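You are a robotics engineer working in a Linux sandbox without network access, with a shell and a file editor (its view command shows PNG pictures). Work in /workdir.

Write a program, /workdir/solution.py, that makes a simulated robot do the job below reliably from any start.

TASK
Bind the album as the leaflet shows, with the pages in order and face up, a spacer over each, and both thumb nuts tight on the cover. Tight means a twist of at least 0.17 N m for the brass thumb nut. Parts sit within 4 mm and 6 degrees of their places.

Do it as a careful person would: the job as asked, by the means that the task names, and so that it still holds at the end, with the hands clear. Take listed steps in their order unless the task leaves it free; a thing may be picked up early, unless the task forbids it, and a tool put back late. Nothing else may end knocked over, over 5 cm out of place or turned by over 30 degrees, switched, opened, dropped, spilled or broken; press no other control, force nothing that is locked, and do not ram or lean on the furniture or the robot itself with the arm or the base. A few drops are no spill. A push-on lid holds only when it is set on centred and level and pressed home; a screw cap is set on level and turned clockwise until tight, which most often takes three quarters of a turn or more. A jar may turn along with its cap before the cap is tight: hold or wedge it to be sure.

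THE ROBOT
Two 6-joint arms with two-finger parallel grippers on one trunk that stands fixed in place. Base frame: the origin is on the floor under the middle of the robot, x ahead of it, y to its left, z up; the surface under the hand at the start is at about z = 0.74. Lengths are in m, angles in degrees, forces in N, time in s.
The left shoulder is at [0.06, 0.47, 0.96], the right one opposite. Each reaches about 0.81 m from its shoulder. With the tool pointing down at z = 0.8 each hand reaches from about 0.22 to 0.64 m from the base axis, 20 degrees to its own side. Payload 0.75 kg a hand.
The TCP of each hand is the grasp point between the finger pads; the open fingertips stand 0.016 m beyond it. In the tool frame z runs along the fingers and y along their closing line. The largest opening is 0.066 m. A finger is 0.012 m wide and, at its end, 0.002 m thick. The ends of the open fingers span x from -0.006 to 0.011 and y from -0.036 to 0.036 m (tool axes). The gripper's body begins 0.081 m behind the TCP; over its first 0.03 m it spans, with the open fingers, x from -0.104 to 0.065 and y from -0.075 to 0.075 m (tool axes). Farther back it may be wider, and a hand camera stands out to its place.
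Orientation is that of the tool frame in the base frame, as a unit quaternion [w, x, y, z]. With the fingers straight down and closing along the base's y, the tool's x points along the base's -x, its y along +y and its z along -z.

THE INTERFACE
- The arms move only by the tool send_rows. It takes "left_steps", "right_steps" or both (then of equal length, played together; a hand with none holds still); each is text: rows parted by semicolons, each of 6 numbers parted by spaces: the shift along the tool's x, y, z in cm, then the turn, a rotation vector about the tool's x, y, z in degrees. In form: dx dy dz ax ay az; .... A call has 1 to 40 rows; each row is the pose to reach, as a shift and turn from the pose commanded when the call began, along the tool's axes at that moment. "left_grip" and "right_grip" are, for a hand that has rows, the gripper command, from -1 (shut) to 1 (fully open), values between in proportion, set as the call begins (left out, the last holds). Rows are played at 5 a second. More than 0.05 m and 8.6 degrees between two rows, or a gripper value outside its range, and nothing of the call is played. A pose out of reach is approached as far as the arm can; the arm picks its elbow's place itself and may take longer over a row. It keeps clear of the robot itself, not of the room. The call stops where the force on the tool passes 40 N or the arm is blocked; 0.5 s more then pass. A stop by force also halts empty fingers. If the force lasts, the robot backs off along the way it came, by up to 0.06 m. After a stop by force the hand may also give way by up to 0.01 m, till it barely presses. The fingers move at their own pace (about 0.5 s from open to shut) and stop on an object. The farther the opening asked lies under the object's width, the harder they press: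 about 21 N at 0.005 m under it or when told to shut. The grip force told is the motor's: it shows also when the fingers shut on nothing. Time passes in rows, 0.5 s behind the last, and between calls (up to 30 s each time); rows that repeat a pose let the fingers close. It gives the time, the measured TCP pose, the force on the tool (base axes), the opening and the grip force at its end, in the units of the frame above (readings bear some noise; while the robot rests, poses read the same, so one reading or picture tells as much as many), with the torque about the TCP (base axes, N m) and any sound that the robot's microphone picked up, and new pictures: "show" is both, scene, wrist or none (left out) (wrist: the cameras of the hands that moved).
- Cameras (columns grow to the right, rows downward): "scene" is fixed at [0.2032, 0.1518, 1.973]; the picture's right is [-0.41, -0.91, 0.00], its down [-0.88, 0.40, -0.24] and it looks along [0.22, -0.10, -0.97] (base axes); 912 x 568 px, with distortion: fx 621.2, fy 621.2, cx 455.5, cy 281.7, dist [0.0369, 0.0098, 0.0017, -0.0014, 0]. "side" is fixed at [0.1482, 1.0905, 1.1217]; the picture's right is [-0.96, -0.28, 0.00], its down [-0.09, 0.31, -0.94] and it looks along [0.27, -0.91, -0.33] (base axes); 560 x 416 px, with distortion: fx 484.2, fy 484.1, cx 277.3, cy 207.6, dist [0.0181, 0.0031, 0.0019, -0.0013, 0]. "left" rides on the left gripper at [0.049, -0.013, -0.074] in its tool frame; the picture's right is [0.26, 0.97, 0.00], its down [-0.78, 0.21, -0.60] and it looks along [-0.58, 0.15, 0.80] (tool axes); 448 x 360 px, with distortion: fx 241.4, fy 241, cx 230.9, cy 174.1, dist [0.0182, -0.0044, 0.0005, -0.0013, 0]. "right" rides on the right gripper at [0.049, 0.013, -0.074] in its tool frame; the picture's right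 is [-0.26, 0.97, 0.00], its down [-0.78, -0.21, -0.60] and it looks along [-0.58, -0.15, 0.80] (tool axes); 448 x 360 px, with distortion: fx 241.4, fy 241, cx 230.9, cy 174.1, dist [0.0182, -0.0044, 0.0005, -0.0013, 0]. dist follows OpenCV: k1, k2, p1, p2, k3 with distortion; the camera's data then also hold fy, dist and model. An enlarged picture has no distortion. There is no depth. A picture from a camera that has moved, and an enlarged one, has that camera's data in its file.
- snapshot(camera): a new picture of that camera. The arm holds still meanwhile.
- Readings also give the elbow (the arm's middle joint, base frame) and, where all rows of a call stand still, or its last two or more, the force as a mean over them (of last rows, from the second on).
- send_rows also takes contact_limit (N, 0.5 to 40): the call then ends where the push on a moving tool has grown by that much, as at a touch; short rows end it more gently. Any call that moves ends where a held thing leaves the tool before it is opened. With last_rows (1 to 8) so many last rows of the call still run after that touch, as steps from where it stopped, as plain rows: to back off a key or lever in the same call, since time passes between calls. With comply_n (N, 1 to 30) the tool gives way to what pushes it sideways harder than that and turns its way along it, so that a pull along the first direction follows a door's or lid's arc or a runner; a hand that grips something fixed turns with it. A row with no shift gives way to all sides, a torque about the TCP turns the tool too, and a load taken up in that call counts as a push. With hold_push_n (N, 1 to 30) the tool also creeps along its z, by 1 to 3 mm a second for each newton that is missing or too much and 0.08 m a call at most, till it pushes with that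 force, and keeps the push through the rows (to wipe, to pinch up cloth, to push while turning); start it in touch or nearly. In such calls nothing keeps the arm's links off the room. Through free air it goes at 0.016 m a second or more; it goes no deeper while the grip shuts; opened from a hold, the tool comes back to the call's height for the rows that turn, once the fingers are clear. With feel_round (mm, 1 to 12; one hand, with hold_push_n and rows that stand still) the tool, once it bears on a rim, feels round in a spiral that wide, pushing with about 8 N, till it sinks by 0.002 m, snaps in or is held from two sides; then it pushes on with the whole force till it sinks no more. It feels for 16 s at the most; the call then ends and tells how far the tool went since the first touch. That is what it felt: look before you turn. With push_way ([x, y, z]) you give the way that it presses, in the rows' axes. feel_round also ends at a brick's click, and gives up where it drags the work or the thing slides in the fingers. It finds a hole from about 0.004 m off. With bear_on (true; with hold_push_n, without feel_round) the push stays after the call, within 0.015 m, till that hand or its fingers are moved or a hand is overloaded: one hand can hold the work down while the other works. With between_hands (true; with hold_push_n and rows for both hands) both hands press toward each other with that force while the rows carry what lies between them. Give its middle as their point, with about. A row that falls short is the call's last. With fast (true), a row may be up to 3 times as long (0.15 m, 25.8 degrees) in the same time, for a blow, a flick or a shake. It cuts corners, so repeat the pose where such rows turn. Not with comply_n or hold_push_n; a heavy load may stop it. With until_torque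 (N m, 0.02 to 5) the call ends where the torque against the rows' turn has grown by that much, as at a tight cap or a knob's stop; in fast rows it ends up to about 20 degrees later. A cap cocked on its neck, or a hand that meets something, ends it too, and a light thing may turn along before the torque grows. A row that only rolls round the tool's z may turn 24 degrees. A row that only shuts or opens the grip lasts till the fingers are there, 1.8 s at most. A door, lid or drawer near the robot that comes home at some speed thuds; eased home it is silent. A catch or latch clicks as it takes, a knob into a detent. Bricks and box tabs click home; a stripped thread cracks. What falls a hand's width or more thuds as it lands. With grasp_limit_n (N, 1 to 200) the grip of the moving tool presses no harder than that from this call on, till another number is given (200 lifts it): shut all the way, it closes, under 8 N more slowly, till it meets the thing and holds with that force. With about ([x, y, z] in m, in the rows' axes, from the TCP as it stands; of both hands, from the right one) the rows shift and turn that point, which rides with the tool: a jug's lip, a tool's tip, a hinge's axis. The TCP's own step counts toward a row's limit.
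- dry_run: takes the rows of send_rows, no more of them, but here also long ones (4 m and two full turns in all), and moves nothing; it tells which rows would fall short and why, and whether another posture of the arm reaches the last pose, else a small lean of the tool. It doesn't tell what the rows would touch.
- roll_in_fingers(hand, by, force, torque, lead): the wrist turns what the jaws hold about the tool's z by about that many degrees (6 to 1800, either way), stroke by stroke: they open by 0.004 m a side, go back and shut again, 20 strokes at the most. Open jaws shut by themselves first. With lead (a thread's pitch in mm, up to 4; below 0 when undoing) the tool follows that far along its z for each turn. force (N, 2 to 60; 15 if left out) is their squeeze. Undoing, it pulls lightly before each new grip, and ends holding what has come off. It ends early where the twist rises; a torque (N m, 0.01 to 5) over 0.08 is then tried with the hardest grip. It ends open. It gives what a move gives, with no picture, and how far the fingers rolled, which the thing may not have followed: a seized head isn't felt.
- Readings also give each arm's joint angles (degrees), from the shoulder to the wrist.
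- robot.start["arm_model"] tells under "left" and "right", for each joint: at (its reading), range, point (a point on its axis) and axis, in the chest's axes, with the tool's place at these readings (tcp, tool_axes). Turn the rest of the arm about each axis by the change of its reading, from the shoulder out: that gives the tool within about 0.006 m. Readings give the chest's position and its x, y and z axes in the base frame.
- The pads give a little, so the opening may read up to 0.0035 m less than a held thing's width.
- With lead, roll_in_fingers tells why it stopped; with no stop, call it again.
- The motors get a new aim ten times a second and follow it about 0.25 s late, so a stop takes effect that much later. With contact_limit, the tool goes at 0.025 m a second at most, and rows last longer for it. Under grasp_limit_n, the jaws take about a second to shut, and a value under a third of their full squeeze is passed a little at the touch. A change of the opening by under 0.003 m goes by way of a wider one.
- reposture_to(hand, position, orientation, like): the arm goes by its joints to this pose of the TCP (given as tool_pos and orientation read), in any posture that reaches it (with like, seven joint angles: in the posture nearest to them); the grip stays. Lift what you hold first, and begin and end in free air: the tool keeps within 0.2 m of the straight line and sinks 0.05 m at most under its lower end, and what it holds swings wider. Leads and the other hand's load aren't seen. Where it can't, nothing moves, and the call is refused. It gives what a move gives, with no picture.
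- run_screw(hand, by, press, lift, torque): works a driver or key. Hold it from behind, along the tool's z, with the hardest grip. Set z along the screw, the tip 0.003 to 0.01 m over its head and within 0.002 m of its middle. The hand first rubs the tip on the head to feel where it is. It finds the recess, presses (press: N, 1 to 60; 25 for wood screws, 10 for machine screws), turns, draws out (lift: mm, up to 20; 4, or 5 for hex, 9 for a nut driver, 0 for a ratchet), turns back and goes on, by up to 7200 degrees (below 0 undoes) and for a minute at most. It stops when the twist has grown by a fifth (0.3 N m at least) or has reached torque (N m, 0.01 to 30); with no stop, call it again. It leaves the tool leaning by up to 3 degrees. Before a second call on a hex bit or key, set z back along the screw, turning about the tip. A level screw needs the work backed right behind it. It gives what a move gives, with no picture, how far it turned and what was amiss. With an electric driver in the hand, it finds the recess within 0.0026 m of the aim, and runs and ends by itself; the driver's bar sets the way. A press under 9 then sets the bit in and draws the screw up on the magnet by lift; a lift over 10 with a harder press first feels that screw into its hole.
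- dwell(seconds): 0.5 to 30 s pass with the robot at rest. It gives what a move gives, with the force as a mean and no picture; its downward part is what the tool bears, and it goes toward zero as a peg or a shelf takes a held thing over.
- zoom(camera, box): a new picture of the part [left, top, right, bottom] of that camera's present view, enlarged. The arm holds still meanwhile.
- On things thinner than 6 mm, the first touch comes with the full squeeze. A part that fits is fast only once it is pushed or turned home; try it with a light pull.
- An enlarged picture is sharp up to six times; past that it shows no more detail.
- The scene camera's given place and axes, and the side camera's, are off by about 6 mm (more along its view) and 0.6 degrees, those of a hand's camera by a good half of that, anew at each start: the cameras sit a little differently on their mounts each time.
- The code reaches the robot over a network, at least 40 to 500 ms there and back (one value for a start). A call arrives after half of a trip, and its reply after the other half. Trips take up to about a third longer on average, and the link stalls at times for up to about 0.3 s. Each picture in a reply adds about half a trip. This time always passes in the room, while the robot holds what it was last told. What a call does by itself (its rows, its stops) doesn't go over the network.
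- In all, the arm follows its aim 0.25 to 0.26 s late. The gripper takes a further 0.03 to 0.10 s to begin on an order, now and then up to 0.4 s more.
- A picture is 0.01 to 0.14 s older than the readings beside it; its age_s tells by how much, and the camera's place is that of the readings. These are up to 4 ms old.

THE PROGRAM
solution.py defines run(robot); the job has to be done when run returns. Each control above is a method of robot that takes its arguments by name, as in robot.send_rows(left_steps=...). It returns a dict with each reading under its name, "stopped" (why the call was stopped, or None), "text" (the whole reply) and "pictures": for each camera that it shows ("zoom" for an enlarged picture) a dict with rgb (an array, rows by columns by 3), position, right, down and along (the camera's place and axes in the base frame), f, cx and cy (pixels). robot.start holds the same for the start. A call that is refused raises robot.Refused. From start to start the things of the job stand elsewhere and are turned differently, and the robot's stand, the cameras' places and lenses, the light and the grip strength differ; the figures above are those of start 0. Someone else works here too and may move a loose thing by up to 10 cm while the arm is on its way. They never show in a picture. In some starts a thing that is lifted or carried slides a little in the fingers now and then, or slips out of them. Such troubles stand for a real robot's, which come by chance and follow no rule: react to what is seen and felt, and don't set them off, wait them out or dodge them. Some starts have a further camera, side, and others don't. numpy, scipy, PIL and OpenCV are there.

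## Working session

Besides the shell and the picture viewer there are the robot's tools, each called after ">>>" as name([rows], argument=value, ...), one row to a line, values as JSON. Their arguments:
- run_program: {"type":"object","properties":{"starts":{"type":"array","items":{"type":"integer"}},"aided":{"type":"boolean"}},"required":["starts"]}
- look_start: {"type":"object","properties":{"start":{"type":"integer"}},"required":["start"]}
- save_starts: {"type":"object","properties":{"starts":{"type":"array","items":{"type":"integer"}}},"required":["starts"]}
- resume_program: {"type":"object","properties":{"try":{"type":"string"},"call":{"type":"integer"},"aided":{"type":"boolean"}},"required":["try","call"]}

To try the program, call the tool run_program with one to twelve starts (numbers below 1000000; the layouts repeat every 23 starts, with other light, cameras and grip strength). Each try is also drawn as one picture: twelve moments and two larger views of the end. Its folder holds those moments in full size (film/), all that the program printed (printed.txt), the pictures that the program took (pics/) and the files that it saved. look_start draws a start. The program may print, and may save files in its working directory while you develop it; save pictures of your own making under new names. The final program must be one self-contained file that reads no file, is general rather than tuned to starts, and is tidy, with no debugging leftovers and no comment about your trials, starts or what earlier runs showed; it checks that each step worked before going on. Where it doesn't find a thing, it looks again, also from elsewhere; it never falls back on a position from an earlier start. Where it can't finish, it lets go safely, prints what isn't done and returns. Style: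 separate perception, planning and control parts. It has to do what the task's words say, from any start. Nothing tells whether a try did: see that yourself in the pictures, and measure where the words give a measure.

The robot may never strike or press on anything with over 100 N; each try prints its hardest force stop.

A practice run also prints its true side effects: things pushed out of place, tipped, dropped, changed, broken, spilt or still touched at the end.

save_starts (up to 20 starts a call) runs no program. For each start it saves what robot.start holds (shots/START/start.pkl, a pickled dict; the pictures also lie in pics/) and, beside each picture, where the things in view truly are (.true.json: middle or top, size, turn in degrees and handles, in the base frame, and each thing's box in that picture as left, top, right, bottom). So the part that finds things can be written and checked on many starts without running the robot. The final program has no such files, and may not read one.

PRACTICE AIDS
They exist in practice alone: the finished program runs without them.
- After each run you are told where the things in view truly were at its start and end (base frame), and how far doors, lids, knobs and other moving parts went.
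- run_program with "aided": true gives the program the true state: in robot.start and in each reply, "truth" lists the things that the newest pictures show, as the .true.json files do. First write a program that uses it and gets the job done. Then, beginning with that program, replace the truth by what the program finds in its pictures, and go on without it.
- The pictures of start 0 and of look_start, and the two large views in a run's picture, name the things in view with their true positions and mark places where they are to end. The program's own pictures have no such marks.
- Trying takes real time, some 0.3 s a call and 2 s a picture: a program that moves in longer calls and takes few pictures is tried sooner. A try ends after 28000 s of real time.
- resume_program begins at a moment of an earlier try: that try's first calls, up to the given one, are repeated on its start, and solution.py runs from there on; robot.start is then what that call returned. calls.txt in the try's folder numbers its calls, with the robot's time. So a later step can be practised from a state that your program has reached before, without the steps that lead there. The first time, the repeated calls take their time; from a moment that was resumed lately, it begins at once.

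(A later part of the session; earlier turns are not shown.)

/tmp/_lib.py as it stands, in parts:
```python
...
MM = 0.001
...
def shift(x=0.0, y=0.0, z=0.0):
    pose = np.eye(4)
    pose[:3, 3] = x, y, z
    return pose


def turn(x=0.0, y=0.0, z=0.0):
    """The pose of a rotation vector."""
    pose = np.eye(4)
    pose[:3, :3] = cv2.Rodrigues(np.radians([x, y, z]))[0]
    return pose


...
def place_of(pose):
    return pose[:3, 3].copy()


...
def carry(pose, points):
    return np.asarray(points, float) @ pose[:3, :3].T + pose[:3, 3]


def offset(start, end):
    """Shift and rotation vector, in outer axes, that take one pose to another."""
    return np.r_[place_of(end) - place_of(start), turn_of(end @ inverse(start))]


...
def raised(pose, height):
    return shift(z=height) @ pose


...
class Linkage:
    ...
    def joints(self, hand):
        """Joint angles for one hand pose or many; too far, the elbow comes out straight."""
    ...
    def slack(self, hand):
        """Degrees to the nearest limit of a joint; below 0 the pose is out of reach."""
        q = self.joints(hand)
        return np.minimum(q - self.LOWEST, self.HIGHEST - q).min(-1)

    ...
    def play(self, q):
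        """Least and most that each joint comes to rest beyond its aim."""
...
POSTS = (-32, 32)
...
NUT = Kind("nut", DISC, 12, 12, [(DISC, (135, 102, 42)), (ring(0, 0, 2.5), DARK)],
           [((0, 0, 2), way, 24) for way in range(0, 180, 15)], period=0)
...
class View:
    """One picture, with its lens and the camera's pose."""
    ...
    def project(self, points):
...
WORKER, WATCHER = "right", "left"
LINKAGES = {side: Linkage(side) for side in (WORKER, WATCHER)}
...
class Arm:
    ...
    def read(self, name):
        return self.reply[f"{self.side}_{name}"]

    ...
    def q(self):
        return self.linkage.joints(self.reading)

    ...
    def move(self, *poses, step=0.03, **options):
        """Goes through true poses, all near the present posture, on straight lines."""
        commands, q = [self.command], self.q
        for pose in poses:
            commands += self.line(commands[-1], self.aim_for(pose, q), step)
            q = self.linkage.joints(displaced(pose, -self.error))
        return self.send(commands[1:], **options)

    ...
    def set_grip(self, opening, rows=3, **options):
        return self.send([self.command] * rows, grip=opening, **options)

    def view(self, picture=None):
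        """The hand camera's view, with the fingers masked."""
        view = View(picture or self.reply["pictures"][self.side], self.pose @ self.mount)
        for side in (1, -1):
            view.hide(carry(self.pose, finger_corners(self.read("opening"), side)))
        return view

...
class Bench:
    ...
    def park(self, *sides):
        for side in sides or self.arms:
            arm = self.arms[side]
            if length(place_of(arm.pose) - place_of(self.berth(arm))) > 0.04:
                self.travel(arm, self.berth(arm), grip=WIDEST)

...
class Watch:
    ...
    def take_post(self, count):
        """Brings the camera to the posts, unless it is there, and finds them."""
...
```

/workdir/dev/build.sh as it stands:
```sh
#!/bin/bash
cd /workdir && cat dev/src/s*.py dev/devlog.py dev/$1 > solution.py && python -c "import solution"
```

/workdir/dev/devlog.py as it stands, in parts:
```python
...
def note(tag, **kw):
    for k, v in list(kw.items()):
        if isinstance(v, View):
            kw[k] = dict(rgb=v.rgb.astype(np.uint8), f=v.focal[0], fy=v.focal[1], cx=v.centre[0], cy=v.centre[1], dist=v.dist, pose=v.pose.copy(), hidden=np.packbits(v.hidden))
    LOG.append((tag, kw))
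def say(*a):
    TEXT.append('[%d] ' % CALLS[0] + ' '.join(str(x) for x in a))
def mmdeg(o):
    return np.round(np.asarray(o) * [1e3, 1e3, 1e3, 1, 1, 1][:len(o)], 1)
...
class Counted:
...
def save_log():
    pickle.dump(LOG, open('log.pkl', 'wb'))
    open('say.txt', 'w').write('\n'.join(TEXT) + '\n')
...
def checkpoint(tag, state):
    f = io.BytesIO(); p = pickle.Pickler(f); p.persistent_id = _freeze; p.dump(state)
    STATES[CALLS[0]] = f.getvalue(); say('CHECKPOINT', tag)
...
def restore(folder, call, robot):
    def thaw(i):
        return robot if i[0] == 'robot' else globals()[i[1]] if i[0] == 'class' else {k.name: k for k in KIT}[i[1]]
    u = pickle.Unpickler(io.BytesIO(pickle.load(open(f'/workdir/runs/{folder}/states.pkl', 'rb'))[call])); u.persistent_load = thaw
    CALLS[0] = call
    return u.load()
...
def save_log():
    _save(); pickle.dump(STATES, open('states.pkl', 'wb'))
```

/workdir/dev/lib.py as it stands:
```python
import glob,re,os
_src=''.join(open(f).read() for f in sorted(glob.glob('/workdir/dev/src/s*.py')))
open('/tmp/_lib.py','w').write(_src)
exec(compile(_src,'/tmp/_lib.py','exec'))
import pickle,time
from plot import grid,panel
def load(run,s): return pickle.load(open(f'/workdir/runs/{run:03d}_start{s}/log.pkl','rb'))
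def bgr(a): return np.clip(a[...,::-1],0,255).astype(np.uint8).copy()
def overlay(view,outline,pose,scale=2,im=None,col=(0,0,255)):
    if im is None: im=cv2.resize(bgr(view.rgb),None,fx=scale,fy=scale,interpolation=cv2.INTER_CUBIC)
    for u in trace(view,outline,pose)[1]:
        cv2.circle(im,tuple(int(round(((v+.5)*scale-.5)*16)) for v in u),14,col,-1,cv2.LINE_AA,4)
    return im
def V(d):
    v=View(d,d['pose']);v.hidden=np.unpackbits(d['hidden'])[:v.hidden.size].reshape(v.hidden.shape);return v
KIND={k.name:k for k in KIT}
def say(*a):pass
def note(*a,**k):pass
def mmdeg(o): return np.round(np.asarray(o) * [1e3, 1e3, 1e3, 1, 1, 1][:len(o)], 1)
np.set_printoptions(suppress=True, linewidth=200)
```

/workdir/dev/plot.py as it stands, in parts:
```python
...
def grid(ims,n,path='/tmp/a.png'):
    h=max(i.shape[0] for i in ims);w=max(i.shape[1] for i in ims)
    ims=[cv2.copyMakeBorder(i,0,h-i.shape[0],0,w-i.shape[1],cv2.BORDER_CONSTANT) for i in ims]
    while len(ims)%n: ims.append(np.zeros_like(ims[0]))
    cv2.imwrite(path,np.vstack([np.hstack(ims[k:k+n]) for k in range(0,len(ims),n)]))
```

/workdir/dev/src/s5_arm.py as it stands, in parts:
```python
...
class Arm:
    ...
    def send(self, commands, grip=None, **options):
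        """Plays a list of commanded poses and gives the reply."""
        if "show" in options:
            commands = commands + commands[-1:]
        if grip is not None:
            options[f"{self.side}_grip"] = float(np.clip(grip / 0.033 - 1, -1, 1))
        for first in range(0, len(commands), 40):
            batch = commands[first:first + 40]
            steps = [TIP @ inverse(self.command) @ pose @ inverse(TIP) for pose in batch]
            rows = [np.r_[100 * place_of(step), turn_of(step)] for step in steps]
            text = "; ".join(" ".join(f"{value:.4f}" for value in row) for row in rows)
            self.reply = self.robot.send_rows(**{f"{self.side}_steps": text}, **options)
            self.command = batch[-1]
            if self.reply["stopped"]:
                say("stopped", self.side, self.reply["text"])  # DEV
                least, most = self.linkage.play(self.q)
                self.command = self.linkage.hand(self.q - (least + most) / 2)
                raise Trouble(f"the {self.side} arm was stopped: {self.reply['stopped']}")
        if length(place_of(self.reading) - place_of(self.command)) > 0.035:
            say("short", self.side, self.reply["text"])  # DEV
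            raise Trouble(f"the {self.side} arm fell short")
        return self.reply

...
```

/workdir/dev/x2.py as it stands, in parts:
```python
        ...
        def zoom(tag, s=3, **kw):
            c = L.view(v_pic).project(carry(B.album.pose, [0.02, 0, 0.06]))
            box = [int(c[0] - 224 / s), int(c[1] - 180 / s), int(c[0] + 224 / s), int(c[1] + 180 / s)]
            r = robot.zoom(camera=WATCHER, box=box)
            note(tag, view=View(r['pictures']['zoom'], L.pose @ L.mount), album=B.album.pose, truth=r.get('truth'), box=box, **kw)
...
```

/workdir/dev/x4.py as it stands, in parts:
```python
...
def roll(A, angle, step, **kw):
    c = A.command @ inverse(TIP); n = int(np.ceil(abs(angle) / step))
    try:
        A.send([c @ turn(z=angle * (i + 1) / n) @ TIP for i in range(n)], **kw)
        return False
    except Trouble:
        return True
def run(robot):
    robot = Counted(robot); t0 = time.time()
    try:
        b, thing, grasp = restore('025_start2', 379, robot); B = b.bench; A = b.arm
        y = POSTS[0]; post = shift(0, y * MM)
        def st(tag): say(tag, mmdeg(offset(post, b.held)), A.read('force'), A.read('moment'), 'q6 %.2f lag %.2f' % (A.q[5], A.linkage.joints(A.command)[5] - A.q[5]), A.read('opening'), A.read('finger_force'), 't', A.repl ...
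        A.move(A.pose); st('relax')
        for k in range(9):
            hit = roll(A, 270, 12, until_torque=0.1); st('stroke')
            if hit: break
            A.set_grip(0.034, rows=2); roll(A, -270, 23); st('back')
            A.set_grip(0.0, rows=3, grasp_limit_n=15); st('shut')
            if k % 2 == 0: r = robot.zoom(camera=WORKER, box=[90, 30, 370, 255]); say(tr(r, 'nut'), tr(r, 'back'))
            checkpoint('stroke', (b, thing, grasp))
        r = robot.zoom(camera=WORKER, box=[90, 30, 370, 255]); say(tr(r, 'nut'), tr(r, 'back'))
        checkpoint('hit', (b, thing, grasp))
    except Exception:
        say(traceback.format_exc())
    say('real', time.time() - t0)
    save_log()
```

>>> resume_program(try="025_start2", call=379, aided=true)

```text
start 2: the program ran to its end; ended at 935 s after 39 calls; force stops 0; side effects: none; picture: runs/027_start2/film.png
truly, at the start (base frame, m): album back middle [0.384, 0.013, 0.777], turned -101.0 degrees; orange album page middle [0.286, 0.199, 0.745], turned -89.0 degrees; album spacer middle [0.525, -0.14, 0.744], turned 94.0 degrees; green album page middle [0.318, -0.204, 0.745], turned -76.0 degrees; album spacer middle [0.495, -0.203, 0.744], turned -97.0 degrees; purple album page middle [0.57, 0.49, 0.745], turned 119.0 degrees; album spacer middle [0.485, -0.266, 0.744], turned -80.0 degrees; yellow album page middle [0.316, 0.431, 0.745], turned -91.0 degrees; album spacer middle [0.551, -0.077, 0.744], turned -107.0 degrees; pink album page middle [0.487, 0.223, 0.745], turned -73.0 degrees; album spacer middle [0.48, -0.394, 0.744], turned -163.0 degrees; album cover middle [0.326, -0.425, 0.747], turned 58.0 degrees; brass thumb nut middle [0.509, 0.096, 0.746],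 turned -37.0 degrees; brass thumb nut middle [0.281, 0.043, 0.746], turned 38.0 degrees
truly, at the end (base frame, m): album back middle [0.347, -0.189, 0.777], turned -93.0 degrees; orange album page middle [0.346, -0.196, 0.75], turned -94.0 degrees; green album page middle [0.346, -0.196, 0.761], turned -93.0 degrees; purple album page middle [0.346, -0.196, 0.772], turned -93.0 degrees; yellow album page middle [0.346, -0.196, 0.783], turned -94.0 degrees; pink album page middle [0.346, -0.196, 0.794], turned -94.0 degrees; album cover middle [0.348, -0.189, 0.807], turned -93.0 degrees; brass thumb nut middle [0.509, 0.096, 0.746], turned -37.0 degrees; brass thumb nut middle [0.319, -0.126, 0.811], turned 105.0 degrees
```

```bash
cd /workdir/dev; sed "s/('brass thumb nut', {'centre': \[0.509[^)]*),//" ../runs/027_start2/say.txt | grep -v '^left\|^chest\|^right_\(elbow\|joint\|ori\)\|CHECK' | cut -c1-320
```

```text
[380] relax [-0.2  0.9 72.1 -0.1  0.1  0.1] [1.8, 2.4, -0.6] [-0.01, 0.11, 0.0] q6 -129.54 lag 0.09 0.0226 33.4 t 817.3 4
[381] stroke [-2.6 -1.5 72.1  0.3  0.8 90.8] [0.9, 2.8, -0.6] [0.03, -0.23, 0.12] q6 139.67 lag 0.88 0.0222 33.0 t 826.5 45
[383] back [ 0.4  0.8 72.2 -0.1 -0.  -0.4] [-0.4, -0.3, -1.5] [0.03, -0.03, -0.04] q6 -129.04 lag -0.42 0.0343 0.0 t 830.8 49
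[384] shut [-0.4  0.6 72.3  0.   0.1  0.2] [-0.8, 1.8, 0.7] [0.09, -0.07, -0.02] q6 -129.50 lag 0.05 0.0226 12.3 t 832.6 55
[385] [ ('brass thumb nut', {'centre': [0.321, -0.133, 0.815], 'yaw': -144.0, 'tilt': 0, 'foot_top_z': [0.809, 0.821]})] [('album back', {'centre': [0.353, -0.195, 0.777], 'yaw': -90.0, 'tilt': 0, 'foot_top_z': [0.74, 0.813]})]
[386] stroke [-2.  -2.1 72.3  0.2  0.7 91. ] [0.3, 1.5, -0.4] [-0.06, -0.01, 0.12] q6 139.51 lag 1.04 0.0218 14.3 t 842.0 104
[388] back [ 0.3  1.1 72.3  0.   0.1 -0.4] [0.9, 1.8, -0.9] [-0.06, -0.01, -0.03] q6 -129.04 lag -0.41 0.0339 0.0 t 846.0 108
[389] shut [ 0.8  1.4 72.4  0.   0.1  0.2] [2.1, 2.5, -0.2] [-0.02, 0.08, 0.01] q6 -129.68 lag 0.23 0.0218 16.0 t 847.9 113
[390] stroke [-1.7 -0.7 72.6  0.3  0.5 90.7] [0.9, 1.5, -0.1] [0.0, 0.1, 0.05] q6 139.95 lag 0.60 0.0218 15.2 t 853.9 147
[392] back [ 0.6  1.5 72.7  0.   0.1 -0.5] [0.3, 1.1, -0.5] [0.0, 0.0, -0.02] q6 -128.99 lag -0.46 0.0335 0.2 t 858.1 151
[393] shut [ 1.1  2.2 72.8  0.2  0.1  0.1] [2.1, 2.5, 0.4] [0.0, 0.11, 0.03] q6 -129.46 lag 0.01 0.0218 12.6 t 860.0 158
[394] [ ('brass thumb nut', {'centre': [0.324, -0.134, 0.814], 'yaw': 28.0, 'tilt': 0, 'foot_top_z': [0.808, 0.82]})] [('album back', {'centre': [0.354, -0.197, 0.777], 'yaw': -92.0, 'tilt': 0, 'foot_top_z': [0.74, 0.813]})]
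[395] stroke [-1.9 -0.9 72.8  0.3  0.6 91. ] [3.1, 1.6, 0.2] [-0.09, -0.01, 0.09] q6 139.53 lag 1.02 0.0215 16.0 t 866.6 193
[397] back [ 0.4  1.9 72.8  0.1  0.2 -0.4] [1.6, 1.7, -1.5] [0.03, 0.0, -0.01] q6 -129.11 lag -0.34 0.0335 0.0 t 870.8 197
[398] shut [ 0.7  1.7 72.8  0.1  0.1  0.1] [1.8, 1.2, 1.7] [-0.2, 0.04, -0.03] q6 -129.48 lag 0.03 0.0218 13.0 t 872.7 202
[399] stroke [-2.  -0.6 72.7  0.5  0.8 90.8] [-0.2, 0.7, 0.0] [-0.04, -0.09, 0.11] q6 139.54 lag 1.00 0.0218 12.7 t 882.3 246
[401] back [ 1.   2.3 72.6  0.2  0.1 -0.9] [1.3, 1.4, 0.1] [-0.02, 0.06, -0.05] q6 -128.56 lag -0.89 0.0335 0.0 t 886.5 249
[402] shut [ 0.3  1.6 72.8  0.   0.3  0.1] [2.6, 2.6, 0.8] [-0.1, 0.12, 0.07] q6 -129.72 lag 0.27 0.0218 12.9 t 888.3 254
[403] [ ('brass thumb nut', {'centre': [0.323, -0.133, 0.812], 'yaw': -154.0, 'tilt': 0, 'foot_top_z': [0.806, 0.818]})] [('album back', {'centre': [0.353, -0.196, 0.777], 'yaw': -92.0, 'tilt': 0, 'foot_top_z': [0.74, 0.813]})]
[404] stroke [-1.3 -0.7 72.8  0.3  0.5 91. ] [0.8, 0.3, -0.3] [0.0, -0.08, 0.1] q6 139.60 lag 0.95 0.0215 12.2 t 897.7 290
[406] back [ 1.   1.3 72.7  0.   0.1 -0.7] [0.2, 0.2, -0.2] [-0.09, -0.01, -0.04] q6 -128.78 lag -0.67 0.0335 0.0 t 902.5 295
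[407] shut [ 1.3  1.5 72.8 -0.1  0.1  0.1] [-2.8, -2.3, -0.3] [0.1, -0.09, 0.02] q6 -129.71 lag 0.26 0.0215 12.6 t 904.3 301
[408] stroke [-2.  -0.4 72.8  0.5  0.6 91. ] [1.5, 1.6, -0.6] [-0.08, 0.08, 0.06] q6 139.50 lag 1.05 0.0215 12.4 t 911.5 340
[410] back [ 1.2  1.5 72.9  0.1 -0.  -0.6] [0.1, -0.1, -0.9] [0.05, 0.01, -0.1] q6 -128.74 lag -0.71 0.0335 0.1 t 915.7 344
[411] shut [ 0.1  2.  72.9  0.2  0.3  0.2] [0.0, -0.1, 0.0] [0.15, -0.06, 0.04] q6 -129.65 lag 0.20 0.0215 12.5 t 917.6 349
[412] [ ('brass thumb nut', {'centre': [0.323, -0.133, 0.811], 'yaw': 26.0, 'tilt': 0, 'foot_top_z': [0.805, 0.817]})] [('album back', {'centre': [0.352, -0.197, 0.777], 'yaw': -93.0, 'tilt': 0, 'foot_top_z': [0.74, 0.813]})]
[413] stroke [-2.2 -0.6 73.   0.6  0.6 91.2] [0.3, 1.0, -0.2] [-0.08, 0.02, 0.21] q6 139.39 lag 1.16 0.0218 12.7 t 926.2 392
[415] back [ 0.3  1.1 72.9  0.   0.1 -0.4] [-0.3, 0.0, 0.1] [-0.02, -0.03, -0.03] q6 -129.04 lag -0.41 0.0335 0.0 t 930.4 397
[416] shut [ 0.6  0.7 73.  -0.1 -0.   0.1] [-1.5, -0.7, -0.1] [-0.02, 0.1, 0.05] q6 -129.49 lag 0.04 0.0218 12.5 t 932.2 403
[417] stopped right t: 934.5
right_tool_pos: [0.3289, -0.1407, 0.8308]
right_force: [3.3, 3.1, 0.9]
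right_moment: [-0.07, 0.06, -0.09]
right_opening: 0.0051
right_finger_force: 0.0
right joints allow a turn about the tool's z of: [250.0, -90.0]
stopped in row 7 (right hand): the held thing left the tool; the commanded pose is now the measured one
[417] stroke [  5.4   4.5  73.    0.2  -0.2 -51.9] [3.3, 3.1, 0.9] [-0.07, 0.06, -0.09] q6 -77.82 lag 0.00 0.0051 0.0 t 934.5 416
[418] [ ('brass thumb nut', {'centre': [0.319, -0.126, 0.811], 'yaw': 105.0, 'tilt': 0, 'foot_top_z': [0.805, 0.817]})] [('album back', {'centre': [0.347, -0.189, 0.777], 'yaw': -93.0, 'tilt': 0, 'foot_top_z': [0.74, 0.813]})]
[418] real 417.02877712249756
```

```bash
cd /workdir/dev; python - <<'E'
s=open('x4.py').read()
s=s[:s.index('def run')]+'''
def run(robot):
    robot = Counted(robot); t0 = time.time()
    try:
        b, thing, grasp = restore('027_start2', 412, robot); B = b.bench; A = b.arm
        y = POSTS[0]; post = shift(0, y * MM)
        def st(tag): say(tag, mmdeg(offset(post, b.held)), A.read('force'), A.read('moment'), 'q6 %.2f lag %.2f' % (A.q[5], A.linkage.joints(A.command)[5] - A.q[5]), A.read('opening'), A.read('finger_force'), 't', A.reply['t'], round(time.time() - t0), [l for l in A.reply['text'].split('\\n') if 'sound' in l or 'heard' in l])
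        def truth():
            r = robot.zoom(camera=WORKER, box=[90, 30, 370, 255]); say([(t['centre'], t['yaw']) for t in r['truth'] if 'nut' in t['name'] or 'back' in t['name']])
            note('pic', view=A.view(r['pictures']['zoom']))
        A.set_grip(0.034, rows=2)
        A.move(raised(A.pose, -6 * MM)); A.move(A.pose); st('lowered'); truth()
        A.set_grip(0.0, rows=3, grasp_limit_n=200); st('shut')
        roll(A, 230, 23); st('fast'); truth()
        checkpoint('near', (b, thing, grasp))
        for k in range(30):
            hit = roll(A, 4, 2); st('step')
            if k % 4 == 3: truth()
            if hit or A.linkage.joints(A.command)[5] - A.q[5] > 7: break
        truth()
    except Exception:
        say(traceback.format_exc())
    say('real', time.time() - t0)
    save_log()
'''
open('x4.py','w').write(s)
E
./build.sh x4.py
```

```text
(no output)
```

>>> resume_program(try="027_start2", call=412, aided=true)

```text
start 2: the program ran to its end; ended at 958 s after 45 calls; force stops 0; side effects: album front is still touched; album nut is still touched; picture: runs/028_start2/film.png
truly, at the start (base frame, m): album back middle [0.384, 0.013, 0.777], turned -101.0 degrees; orange album page middle [0.286, 0.199, 0.745], turned -89.0 degrees; album spacer middle [0.525, -0.14, 0.744], turned 94.0 degrees; green album page middle [0.318, -0.204, 0.745], turned -76.0 degrees; album spacer middle [0.495, -0.203, 0.744], turned -97.0 degrees; purple album page middle [0.57, 0.49, 0.745], turned 119.0 degrees; album spacer middle [0.485, -0.266, 0.744], turned -80.0 degrees; yellow album page middle [0.316, 0.431, 0.745], turned -91.0 degrees; album spacer middle [0.551, -0.077, 0.744], turned -107.0 degrees; pink album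 page middle [0.487, 0.223, 0.745], turned -73.0 degrees; album spacer middle [0.48, -0.394, 0.744], turned -163.0 degrees; album cover middle [0.326, -0.425, 0.747], turned 58.0 degrees; brass thumb nut middle [0.509, 0.096, 0.746], turned -37.0 degrees; brass thumb nut middle [0.281, 0.043, 0.746], turned 38.0 degrees
truly, at the end (base frame, m): album back middle [0.335, -0.209, 0.778], turned -116.0 degrees; orange album page middle [0.331, -0.215, 0.752], turned -116.0 degrees; green album page middle [0.331, -0.215, 0.763], turned -116.0 degrees; purple album page middle [0.332, -0.216, 0.774], turned -116.0 degrees; yellow album page middle [0.332, -0.215, 0.785], turned -116.0 degrees; pink album page middle [0.332, -0.215, 0.796], turned -116.0 degrees; album cover middle [0.337, -0.21, 0.808], turned -115.0 degrees; brass thumb nut middle [0.509, 0.096, 0.746], turned -37.0 degrees; brass thumb nut middle [0.334, -0.14, 0.813], turned 71.0 degrees
```

```bash
cd /workdir/dev; cat ../runs/028_start2/say.txt | grep -v '^left\|^chest\|^right_\(elbow\|joint\|ori\)\|CHECK' | cut -c1-220
```

```text
[415] lowered [ 0.8  0.6 66.1 -0.1  0.2  0.2] [-2.2, 0.0, -1.3] [0.01, -0.05, -0.04] q6 -129.85 lag 0.12 0.0335 0.1 t 920.6 3 []
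[416] [([0.352, -0.197, 0.777], -93.0), ([0.509, 0.096, 0.746], -37.0), ([0.323, -0.133, 0.811], 26.0)]
[417] shut [ 0.2  0.4 66.3 -0.1  0.4  0.1] [1.7, 3.4, -0.4] [-0.2, -0.01, -0.05] q6 -129.85 lag 0.12 0.0211 32.7 t 922.2 9 []
[418] fast [ -0.7  -1.7  66.8   0.7   0.9 131.1] [-1.2, -2.8, 0.4] [0.2, -0.12, 0.08] q6 99.16 lag 1.11 0.0211 33.2 t 924.9 21 []
[419] [([0.351, -0.197, 0.777], -93.0), ([0.509, 0.096, 0.746], -37.0), ([0.323, -0.133, 0.811], 156.0)]
[420] step [ -0.8  -1.4  66.8   0.7   0.7 126.3] [1.3, 1.9, -0.3] [0.13, 0.1, 0.1] q6 104.06 lag 0.21 0.0211 33.2 t 926.0 28 []
[421] step [ -0.7  -1.3  66.8   0.7   0.8 122.7] [-0.1, -1.3, -0.3] [0.22, -0.15, 0.13] q6 107.64 lag 0.64 0.0211 32.8 t 927.1 35 []
[422] step [ -0.4  -1.2  66.8   0.5   0.8 118.5] [-1.0, -1.7, 0.1] [0.25, -0.21, 0.19] q6 111.77 lag 0.50 0.0211 33.1 t 928.1 41 []
[423] step [ -1.   -0.1  66.4   1.    0.7 114.7] [3.3, 3.3, -0.2] [-0.15, -0.03, 0.15] q6 115.51 lag 0.77 0.0211 32.6 t 929.1 47 []
[424] [([0.352, -0.197, 0.777], -94.0), ([0.509, 0.096, 0.746], -37.0), ([0.325, -0.133, 0.811], 140.0)]
[425] step [ -1.   -0.   66.4   0.9   0.7 110.9] [4.1, 3.4, 0.4] [-0.18, -0.07, 0.15] q6 119.35 lag 0.92 0.0211 33.4 t 930.3 53 []
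[426] step [ -0.3  -0.4  66.6   0.6   0.6 106.7] [2.0, 0.3, -0.4] [-0.16, -0.08, 0.13] q6 123.65 lag 0.63 0.0211 32.6 t 931.5 58 []
[427] step [ -0.6   0.1  66.6   0.7   0.6 102.8] [4.3, 2.0, 0.0] [-0.14, -0.03, 0.13] q6 127.49 lag 0.78 0.0211 33.4 t 932.5 63 []
[428] step [-0.2  0.3 66.7  0.6  0.7 98.3] [0.4, 0.1, 0.0] [0.13, 0.09, 0.15] q6 131.88 lag 0.39 0.0211 33.6 t 933.5 68 []
[429] [([0.351, -0.198, 0.777], -95.0), ([0.509, 0.096, 0.746], -37.0), ([0.324, -0.134, 0.811], 124.0)]
[430] step [-0.4  0.1 66.7  0.5  0.7 95.1] [-0.1, 1.2, 0.4] [-0.11, -0.18, 0.25] q6 135.03 lag 1.24 0.0211 33.6 t 934.7 74 []
[431] step [ 0.   0.2 66.7  0.5  0.6 90.7] [-1.8, -2.2, -0.1] [0.12, -0.07, 0.15] q6 139.54 lag 0.74 0.0211 33.0 t 935.8 79 []
[432] step [-0.6  0.9 66.7  0.6  0.5 86.6] [0.6, 0.5, 0.8] [0.17, -0.04, 0.11] q6 143.68 lag 0.59 0.0211 33.4 t 937.0 85 []
[433] step [-0.5  0.7 66.7  0.6  0.7 83.5] [1.3, -0.4, -0.4] [-0.06, -0.21, 0.25] q6 146.68 lag 1.59 0.0211 32.8 t 938.0 88 []
[434] [([0.348, -0.199, 0.777], -97.0), ([0.509, 0.096, 0.746], -37.0), ([0.325, -0.134, 0.811], 109.0)]
[435] step [-0.2  0.6 66.8  0.4  0.6 79.1] [-1.2, -0.9, -0.3] [0.01, -0.18, 0.26] q6 151.03 lag 1.24 0.0211 33.2 t 939.2 93 []
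[436] step [ 0.8  0.9 66.7  0.4  0.4 74.9] [0.4, -1.2, -0.8] [-0.2, -0.01, 0.11] q6 155.39 lag 0.88 0.0211 33.0 t 940.2 97 []
[437] step [-0.2  1.5 66.7  0.6  0.6 71.3] [1.5, 1.6, -0.1] [-0.07, -0.22, 0.29] q6 158.90 lag 1.37 0.0211 33.2 t 941.2 100 []
[438] step [ 0.5  1.2 66.5  0.4  0.5 66.6] [2.1, 0.5, -0.2] [-0.11, 0.01, 0.07] q6 163.59 lag 0.68 0.0211 32.8 t 942.4 105 []
[439] [([0.337, -0.203, 0.777], -107.0), ([0.509, 0.096, 0.746], -37.0), ([0.325, -0.134, 0.812], 92.0)]
[440] step [-0.   2.1 66.7  0.6  0.6 63.1] [1.7, -0.2, -0.2] [-0.04, -0.25, 0.32] q6 167.10 lag 1.17 0.0211 33.6 t 943.6 110 []
[441] step [ 0.6  1.8 66.7  0.4  0.5 58.7] [3.6, 2.3, -0.4] [-0.28, 0.02, 0.1] q6 171.45 lag 0.82 0.0211 33.2 t 944.6 114 []
[442] step [-0.   2.1 66.7  0.6  0.7 55.5] [2.9, 1.8, 0.5] [-0.12, -0.11, 0.32] q6 174.59 lag 1.68 0.0211 32.9 t 945.6 117 []
[443] step [-0.1  2.7 66.8  0.5  1.  54.6] [3.2, 4.6, -0.4] [-0.28, -0.19, 0.28] q6 175.02 lag -354.75 0.0211 33.3 t 946.6 122 []
[444] [([0.331, -0.203, 0.777], -113.0), ([0.509, 0.096, 0.746], -37.0), ([0.326, -0.134, 0.812], 80.0)]
[445] step [-0.3  2.5 67.1  0.3  1.8 54. ] [2.4, 4.0, 0.0] [-0.26, -0.23, 0.28] q6 174.83 lag -350.56 0.0211 32.9 t 947.8 128 []
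[446] step [-0.6  2.9 67.3 -0.1  2.6 52.7] [1.6, 3.5, -0.9] [-0.21, -0.37, 0.28] q6 174.98 lag -346.70 0.0215 32.9 t 948.8 133 []
[447] step [-0.6  3.3 67.6 -0.4  3.4 51.6] [2.0, 3.7, 0.7] [-0.31, -0.37, 0.22] q6 175.04 lag -342.77 0.0215 33.2 t 949.8 138 []
[448] step [-0.9  3.7 67.8 -0.4  4.  50.7] [1.9, 6.7, 0.1] [-0.29, -0.38, 0.32] q6 175.23 lag -338.96 0.0215 33.2 t 950.9 143 []
[449] [([0.331, -0.203, 0.778], -113.0), ([0.509, 0.096, 0.746], -37.0), ([0.327, -0.134, 0.813], 77.0)]
[450] step [-0.5  4.5 68.2 -0.7  5.  49.6] [0.7, 4.9, 1.9] [-0.29, -0.36, 0.22] q6 174.99 lag -334.71 0.0215 33.1 t 952.1 149 []
[451] step [-0.7  5.5 68.8 -1.   6.  48.6] [2.4, 8.3, 2.3] [-0.36, -0.26, 0.19] q6 174.73 lag -330.45 0.0215 32.3 t 953.1 154 []
[452] step [-0.6  6.3 68.9 -0.9  6.8 47.4] [2.3, 8.0, 2.6] [-0.36, -0.32, 0.3] q6 174.93 lag -326.65 0.0215 32.5 t 954.1 158 []
[453] step [-0.3  7.2 69.2 -1.1  7.4 46.5] [1.0, 8.1, 2.4] [-0.3, -0.41, 0.28] q6 174.93 lag -322.66 0.0218 33.2 t 955.2 163 []
[454] [([0.333, -0.204, 0.779], -114.0), ([0.509, 0.096, 0.746], -37.0), ([0.331, -0.135, 0.814], 74.0)]
[455] step [ 0.1  7.6 69.6 -1.3  8.1 45.6] [2.2, 9.5, 2.0] [-0.32, -0.24, 0.26] q6 174.86 lag -318.59 0.0218 33.0 t 956.4 169 []
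[456] step [ 4.3 10.  68.  -1.6  8.7 43.8] [3.2, 8.6, 3.0] [-0.37, -0.28, 0.22] q6 175.10 lag -314.82 0.0218 33.1 t 957.4 174 []
[457] [([0.335, -0.209, 0.778], -116.0), ([0.509, 0.096, 0.746], -37.0), ([0.334, -0.14, 0.813], 71.0)]
[457] real 174.2907657623291
```

```bash
cd /workdir/dev; python - <<'E'
s=open('x4.py').read()
s=s[:s.index('def run')]+'''
def run(robot):
    robot = Counted(robot); t0 = time.time()
    try:
        b, thing, grasp = restore('028_start2', 419, robot); B = b.bench; A = b.arm
        y = POSTS[0]; post = shift(0, y * MM)
        def st(tag): say(tag, mmdeg(offset(post, b.held)), A.read('force'), A.read('moment'), 'q6 %.2f lag %.2f' % (A.q[5], A.linkage.joints(A.command)[5] - A.q[5]), A.read('opening'), A.read('finger_force'), 't', A.reply['t'], round(time.time() - t0), [l for l in A.reply['text'].split('\\n') if not l.startswith(('left_', 'right_', 'chest', 't:'))])
        def truth():
            r = robot.zoom(camera=WORKER, box=[90, 30, 370, 255]); say([(t['centre'], t['yaw']) for t in r['truth'] if 'nut' in t['name'] or 'back' in t['name']])
            note('pic', view=A.view(r['pictures']['zoom']))
        A.set_grip(0.034, rows=2); roll(A, -230, 23)
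        A.move(raised(A.pose, 1.5 * MM)); A.move(A.pose); st('raised')
        A.set_grip(0.0, rows=3); st('shut')
        checkpoint('regrip', (b, thing, grasp))
        for T in (0.12, 0.2, 0.28, 0.36, 0.45):
            hit = roll(A, 100, 4, until_torque=T, hold_push_n=10); st('T %.2f' % T); truth()
            A.reply = robot.dwell(seconds=0.5); st('dwell')
            hit = roll(A, -3, 3); st('unload')
    except Exception:
        say(traceback.format_exc())
    say('real', time.time() - t0)
    save_log()
'''
open('x4.py','w').write(s)
E
sed -i 's/say("stopped", self.side, self.reply\["text"\])/say("stopped", self.side, self.reply["stopped"])/' src/s5_arm.py
./build.sh x4.py
```

```text
(no output)
```

>>> resume_program(try="028_start2", call=419, aided=true)

```text
start 2: the program ran to its end; ended at 965 s after 25 calls; force stops 0; side effects: album nut is still touched; picture: runs/029_start2/film.png
truly, at the start (base frame, m): album back middle [0.384, 0.013, 0.777], turned -101.0 degrees; orange album page middle [0.286, 0.199, 0.745], turned -89.0 degrees; album spacer middle [0.525, -0.14, 0.744], turned 94.0 degrees; green album page middle [0.318, -0.204, 0.745], turned -76.0 degrees; album spacer middle [0.495, -0.203, 0.744], turned -97.0 degrees; purple album page middle [0.57, 0.49, 0.745], turned 119.0 degrees; album spacer middle [0.485, -0.266, 0.744], turned -80.0 degrees; yellow album page middle [0.316, 0.431, 0.745], turned -91.0 degrees; album spacer middle [0.551, -0.077, 0.744], turned -107.0 degrees; pink album page middle [0.487, 0.223, 0.745], turned -73.0 degrees; album spacer middle [0.48, -0.394, 0.744], turned -163.0 degrees; album cover middle [0.326, -0.425, 0.747], turned 58.0 degrees; brass thumb nut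 middle [0.509, 0.096, 0.746], turned -37.0 degrees; brass thumb nut middle [0.281, 0.043, 0.746], turned 38.0 degrees
truly, at the end (base frame, m): album back middle [0.346, -0.184, 0.777], turned -106.0 degrees; orange album page middle [0.343, -0.19, 0.75], turned -106.0 degrees; album spacer middle [0.362, -0.124, 0.784], turned -106.0 degrees; green album page middle [0.343, -0.19, 0.761], turned -105.0 degrees; album spacer middle [0.362, -0.124, 0.773], turned 75.0 degrees; purple album page middle [0.344, -0.191, 0.772], turned -105.0 degrees; album spacer middle [0.362, -0.124, 0.762], turned 75.0 degrees; yellow album page middle [0.343, -0.19, 0.783], turned -106.0 degrees; album spacer middle [0.362, -0.125, 0.795], turned 74.0 degrees; pink album page middle [0.343, -0.19, 0.794], turned -106.0 degrees; album spacer middle [0.363, -0.124, 0.751], turned 75.0 degrees; album cover middle [0.346, -0.184, 0.807], turned -105.0 degrees; brass thumb nut middle [0.509, 0.096, 0.746], turned -37.0 degrees; brass thumb nut middle [0.331, -0.116, 0.811], turned 49.0 degrees
```

```bash
cd /workdir/dev; cat ../runs/029_start2/say.txt | cut -c1-420
```

```text
[423] raised [ 0.4  1.3 67.6 -0.1  0.5 -0. ] [-0.4, -0.2, -1.5] [0.06, -0.02, -0.05] q6 -129.92 lag 0.05 0.0343 0.0 t 930.5 6 ["right joints allow a turn about the tool's z of: [300.0, -40.0]"]
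[424] shut [ 0.8  0.7 67.7 -0.2  0.4 -0.2] [0.7, 2.5, 0.3] [-0.3, -0.02, -0.07] q6 -129.80 lag -0.07 0.0215 32.7 t 931.9 11 ["right joints allow a turn about the tool's z of: [300.0, -40.0]"]
[424] CHECKPOINT regrip
[425] stopped right stopped in row 13 (right hand): the torque grew by the amount asked; the commanded pose is now the measured one
[425] T 0.12 [  0.5   1.9  67.3  -0.1   0.9 -45.9] [-1.0, 0.5, 1.2] [0.11, -0.05, -0.17] q6 -83.86 lag -0.00 0.0211 32.8 t 938.6 47 ["right joints allow a turn about the tool's z of: [260.0, -90.0]", 'stopped in row 13 (right hand): the torque grew by the amount asked; the commanded pose is now the measured one']
[426] [([0.352, -0.196, 0.777], -94.0), ([0.509, 0.096, 0.746], -37.0), ([0.324, -0.132, 0.811], 113.0)]
[427] dwell [  0.4   1.9  67.4  -0.1   1.  -45.7] [-0.7, 0.4, -0.2] [0.06, -0.06, -0.08] q6 -84.16 lag 0.30 0.0211 33.4 t 939.9 55 []
[428] unload [  0.4   1.9  67.4  -0.2   1.  -43.5] [1.7, 1.7, 0.9] [-0.16, 0.24, -0.21] q6 -86.50 lag -0.37 0.0211 33.3 t 940.7 59 ["right joints allow a turn about the tool's z of: [260.0, -80.0]"]
[429] stopped right stopped in row 8 (right hand): the torque grew by the amount asked; the commanded pose is now the measured one
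[429] T 0.20 [ -0.1   1.9  66.7  -0.3   1.2 -65.7] [0.6, 0.9, 0.6] [0.06, -0.04, -0.24] q6 -64.13 lag 0.00 0.0211 32.8 t 944.0 77 ["right joints allow a turn about the tool's z of: [240.0, -110.0]", 'stopped in row 8 (right hand): the torque grew by the amount asked; the commanded pose is now the measured one']
[430] [([0.352, -0.195, 0.777], -94.0), ([0.509, 0.096, 0.746], -37.0), ([0.325, -0.131, 0.811], 94.0)]
[431] dwell [ -0.1   1.9  66.7  -0.3   1.2 -65.4] [0.0, 1.0, -0.2] [0.02, 0.0, -0.1] q6 -64.45 lag 0.32 0.0211 33.2 t 945.3 84 []
[432] unload [ -0.    2.   66.7  -0.3   1.3 -62.9] [-0.1, 1.3, 0.2] [-0.09, 0.23, -0.27] q6 -66.96 lag -0.18 0.0211 32.9 t 946.1 90 ["right joints allow a turn about the tool's z of: [240.0, -100.0]"]
[433] stopped right stopped in row 7 (right hand): the torque grew by the amount asked; the commanded pose is now the measured one
[433] T 0.28 [ -2.3   2.2  66.1  -0.7   1.8 -80.4] [-1.4, 0.1, -0.4] [0.05, 0.0, -0.25] q6 -49.49 lag 0.00 0.0211 33.4 t 949.1 108 ["right joints allow a turn about the tool's z of: [220.0, -120.0]", 'stopped in row 7 (right hand): the torque grew by the amount asked; the commanded pose is now the measured one']
[434] [([0.351, -0.193, 0.777], -96.0), ([0.509, 0.096, 0.746], -37.0), ([0.326, -0.128, 0.811], 80.0)]
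[435] dwell [ -2.2   2.1  66.1  -0.7   1.8 -80. ] [-0.6, 0.7, 0.6] [0.09, 0.0, -0.13] q6 -49.82 lag 0.32 0.0211 33.2 t 950.4 116 []
[436] unload [ -2.3   2.3  66.1  -0.5   1.9 -77.9] [-0.5, 2.6, 1.6] [-0.11, 0.15, -0.3] q6 -51.80 lag -0.70 0.0211 33.6 t 951.2 122 ["right joints allow a turn about the tool's z of: [220.0, -120.0]"]
[437] stopped right stopped in row 6 (right hand): the torque grew by the amount asked; the commanded pose is now the measured one
[437] T 0.36 [ -5.1   3.2  65.7  -1.    2.7 -95. ] [-2.0, -1.6, 0.2] [0.09, 0.0, -0.12] q6 -34.52 lag -0.00 0.0215 33.4 t 953.9 136 ["right joints allow a turn about the tool's z of: [210.0, -140.0]", 'stopped in row 6 (right hand): the torque grew by the amount asked; the commanded pose is now the measured one']
[438] [([0.349, -0.192, 0.777], -99.0), ([0.509, 0.096, 0.746], -37.0), ([0.327, -0.126, 0.811], 68.0)]
[439] dwell [ -5.1   3.2  65.8  -1.    2.7 -94.9] [-1.2, -1.4, -1.0] [0.08, -0.02, -0.07] q6 -34.61 lag 0.08 0.0215 33.0 t 955.1 143 []
[440] unload [ -5.5   3.3  65.8  -1.    2.8 -92.2] [0.0, 0.8, 1.0] [-0.07, 0.13, -0.22] q6 -37.36 lag -0.17 0.0211 33.2 t 956.0 148 ["right joints allow a turn about the tool's z of: [210.0, -130.0]"]
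[441] stopped right stopped in row 18 (right hand): the torque grew by the amount asked; the commanded pose is now the measured one
[441] T 0.45 [ -13.6   -0.9   64.5   -4.4    2.9 -159.1] [-2.8, -1.4, 0.2] [0.28, 0.03, -0.17] q6 30.30 lag -0.00 0.0203 32.8 t 962.5 180 ["right joints allow a turn about the tool's z of: [140.0, -200.0]", 'stopped in row 18 (right hand): the torque grew by the amount asked; the commanded pose is now the measured one']
[442] [([0.343, -0.185, 0.777], -108.0), ([0.509, 0.096, 0.746], -37.0), ([0.332, -0.116, 0.811], 47.0)]
[443] dwell [ -13.5   -1.    64.5   -4.3    2.9 -158.8] [-2.3, -1.2, 0.4] [0.05, 0.01, -0.09] q6 30.07 lag 0.23 0.0203 32.6 t 963.8 185 []
[444] unload [ -13.6   -1.1   64.5   -4.4    2.8 -156.6] [0.3, 0.8, -0.3] [0.06, 0.15, -0.24] q6 27.70 lag -0.40 0.0203 32.8 t 964.7 188 ["right joints allow a turn about the tool's z of: [140.0, -200.0]"]
[444] real 188.43647456169128
```

```bash
cd /workdir/dev; python - <<'E'
s=open('x4.py').read()
s=s[:s.index('def run')]+'''
def run(robot):
    robot = Counted(robot); t0 = time.time()
    try:
        b, thing, grasp = restore('029_start2', 424, robot); B = b.bench; A = b.arm
        y = POSTS[0]; post = shift(0, y * MM)
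        def st(tag): say(tag, mmdeg(offset(post, b.held)), A.read('force'), A.read('moment'), 'q6 %.2f' % (A.q[5]), A.read('opening'), 't', A.reply['t'], round(time.time() - t0))
        def truth():
            r = robot.zoom(camera=WORKER, box=[90, 30, 370, 255]); say([(t['centre'], t['yaw']) for t in r['truth'] if 'nut' in t['name'] or 'back' in t['name']])
            note('pic', view=A.view(r['pictures']['zoom']))
        def qs(tag): say(tag, 'cmd-q', np.round(A.linkage.joints(A.command) - A.q, 2), 'band', np.round(-A.linkage.play(A.q)[1], 2), np.round(-A.linkage.play(A.q)[0], 2))
        roll(A, -120 + 100, 23); qs('before')
        roll(A, 290, 23, until_torque=0.08); st('fast'); truth()
        A.set_grip(0.034, rows=2); st('open'); qs('open')
        A.move(raised(A.pose, 0.03)); qs('up'); A.move(raised(A.pose, -0.015)); qs('down')
        B.park(WORKER)
        L = B.arms[WATCHER]
        hand = b.album @ shift(0, -0.03, 0.07) @ turn(y=90 + 22) @ shift(z=-0.17) @ turn(y=17) @ turn(z=14.85) @ shift(-0.0464, 0.013, 0.0896)
        say(LINKAGES[WATCHER].slack(hand))
        b.watch.take_post(11)
        v = b.watch.wide; c = v.project(carry(b.watch.album, [0, -0.032, 0.07]))
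        r = robot.zoom(camera=WATCHER, box=[int(c[0] - 37), int(c[1] - 30), int(c[0] + 38), int(c[1] + 30)]); v = View(r['pictures']['zoom']); v.pose = b.watch.fix @ v.pose
        note('side', view=v, album=b.watch.album)
    except Exception:
        say(traceback.format_exc())
    say('real', time.time() - t0)
    save_log()
'''
open('x4.py','w').write(s)
E
./build.sh x4.py
```

```text
(no output)
```

>>> resume_program(try="029_start2", call=424, aided=true)

```text
start 2: the program ran to its end; ended at 954 s after 9 calls; force stops 0; side effects: none; picture: runs/030_start2/film.png
truly, at the start (base frame, m): album back middle [0.384, 0.013, 0.777], turned -101.0 degrees; orange album page middle [0.286, 0.199, 0.745], turned -89.0 degrees; album spacer middle [0.525, -0.14, 0.744], turned 94.0 degrees; green album page middle [0.318, -0.204, 0.745], turned -76.0 degrees; album spacer middle [0.495, -0.203, 0.744], turned -97.0 degrees; purple album page middle [0.57, 0.49, 0.745], turned 119.0 degrees; album spacer middle [0.485, -0.266, 0.744], turned -80.0 degrees; yellow album page middle [0.316, 0.431, 0.745], turned -91.0 degrees; album spacer middle [0.551, -0.077, 0.744], turned -107.0 degrees; pink album page middle [0.487, 0.223, 0.745], turned -73.0 degrees; album spacer middle [0.48, -0.394, 0.744], turned -163.0 degrees; album cover middle [0.326, -0.425, 0.747], turned 58.0 degrees; brass thumb nut middle [0.509, 0.096, 0.746], turned -37.0 degrees; brass thumb nut middle [0.281, 0.043, 0.746], turned 38.0 degrees
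truly, at the end (base frame, m): album back middle [0.352, -0.197, 0.777], turned -94.0 degrees; orange album page middle [0.351, -0.204, 0.75], turned -94.0 degrees; album spacer middle [0.355, -0.135, 0.784], turned -94.0 degrees; green album page middle [0.351, -0.204, 0.761], turned -94.0 degrees; album spacer middle [0.356, -0.135, 0.773], turned 87.0 degrees; purple album page middle [0.351, -0.204, 0.772], turned -93.0 degrees; album spacer middle [0.355, -0.135, 0.762], turned 86.0 degrees; yellow album page middle [0.351, -0.204, 0.783], turned -94.0 degrees; album spacer middle [0.356, -0.136, 0.795], turned 86.0 degrees; pink album page middle [0.351, -0.204, 0.794], turned -94.0 degrees; album spacer middle [0.356, -0.135, 0.751], turned 87.0 degrees; album cover middle [0.353, -0.197, 0.807], turned -93.0 degrees; brass thumb nut middle [0.509, 0.096, 0.746], turned -37.0 degrees; brass thumb nut middle [0.324, -0.133, 0.811], turned 106.0 degrees; album leaflet middle [0.778, 0.038, 0.873], turned -79.0 degrees
```

```bash
cd /workdir/dev; cat ../runs/030_start2/say.txt | cut -c1-420; python - <<'E'
from lib import *
ims=[]
for t,k in load(30,2):
    if t=='side':
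        v=V(k['view']);ims.append(overlay(v,NUT.outline,k['album']@shift(0,-0.032,0.065)))
k=[k for t,k in load(23,2) if t=='look'][0];v=V(k['view']);c=v.project(place_of(k['pose']));x,y=int(c[0]),int(c[1])
ims.append(overlay(v,NUT.outline,k['pose'],8)[(y-45)*8:(y+45)*8-4,(x-56)*8:(x+56)*8])
grid(ims,2)
E
```

```text
[425] before cmd-q [-0.   -0.99 -0.43 -0.11 -0.11 -0.48] band [-0.27 -1.77 -0.83 -0.13 -0.11 -0.29] [ 0.27 -0.41  0.06  0.17  0.13  0.29]
[426] stopped right stopped in row 4 (right hand): the torque grew by the amount asked; the commanded pose is now the measured one
[426] fast [  1.9   0.6  67.8  -0.4   0.2 -52.7] [-0.2, -0.6, -0.8] [0.0, -0.01, -0.2] q6 -77.19 0.0211 t 934.9 16
[427] [([0.352, -0.197, 0.777], -94.0), ([0.509, 0.096, 0.746], -37.0), ([0.324, -0.133, 0.811], 106.0)]
[428] open [  2.4   0.1  67.8  -0.5  -0.1 -52.3] [-2.1, -0.5, -0.2] [-0.02, 0.02, -0.09] q6 -77.61 0.0343 t 936.2 21
[428] open cmd-q [ 0.03 -1.13 -0.32 -0.05 -0.27  0.42] band [-0.27 -1.77 -0.83 -0.14 -0.11 -0.29] [ 0.27 -0.41  0.06  0.17  0.14  0.29]
[429] up cmd-q [ 0.   -2.15 -0.76 -0.1   0.09  0.57] band [-0.27 -1.75 -0.85 -0.14 -0.1  -0.29] [ 0.27 -0.4   0.05  0.17  0.15  0.29]
[430] down cmd-q [ 0.04 -0.5  -0.16  0.05  0.19  0.16] band [-0.27 -1.76 -0.84 -0.14 -0.1  -0.29] [ 0.27 -0.41  0.06  0.17  0.15  0.29]
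[431] 0.4348296539458545
[432] post True 0.72 [ 5.5 -2.8  0.7  2.9] [-6.7 -0.4  2.1  0.3  0.  -4.4]
[433] real 30.388230085372925
```

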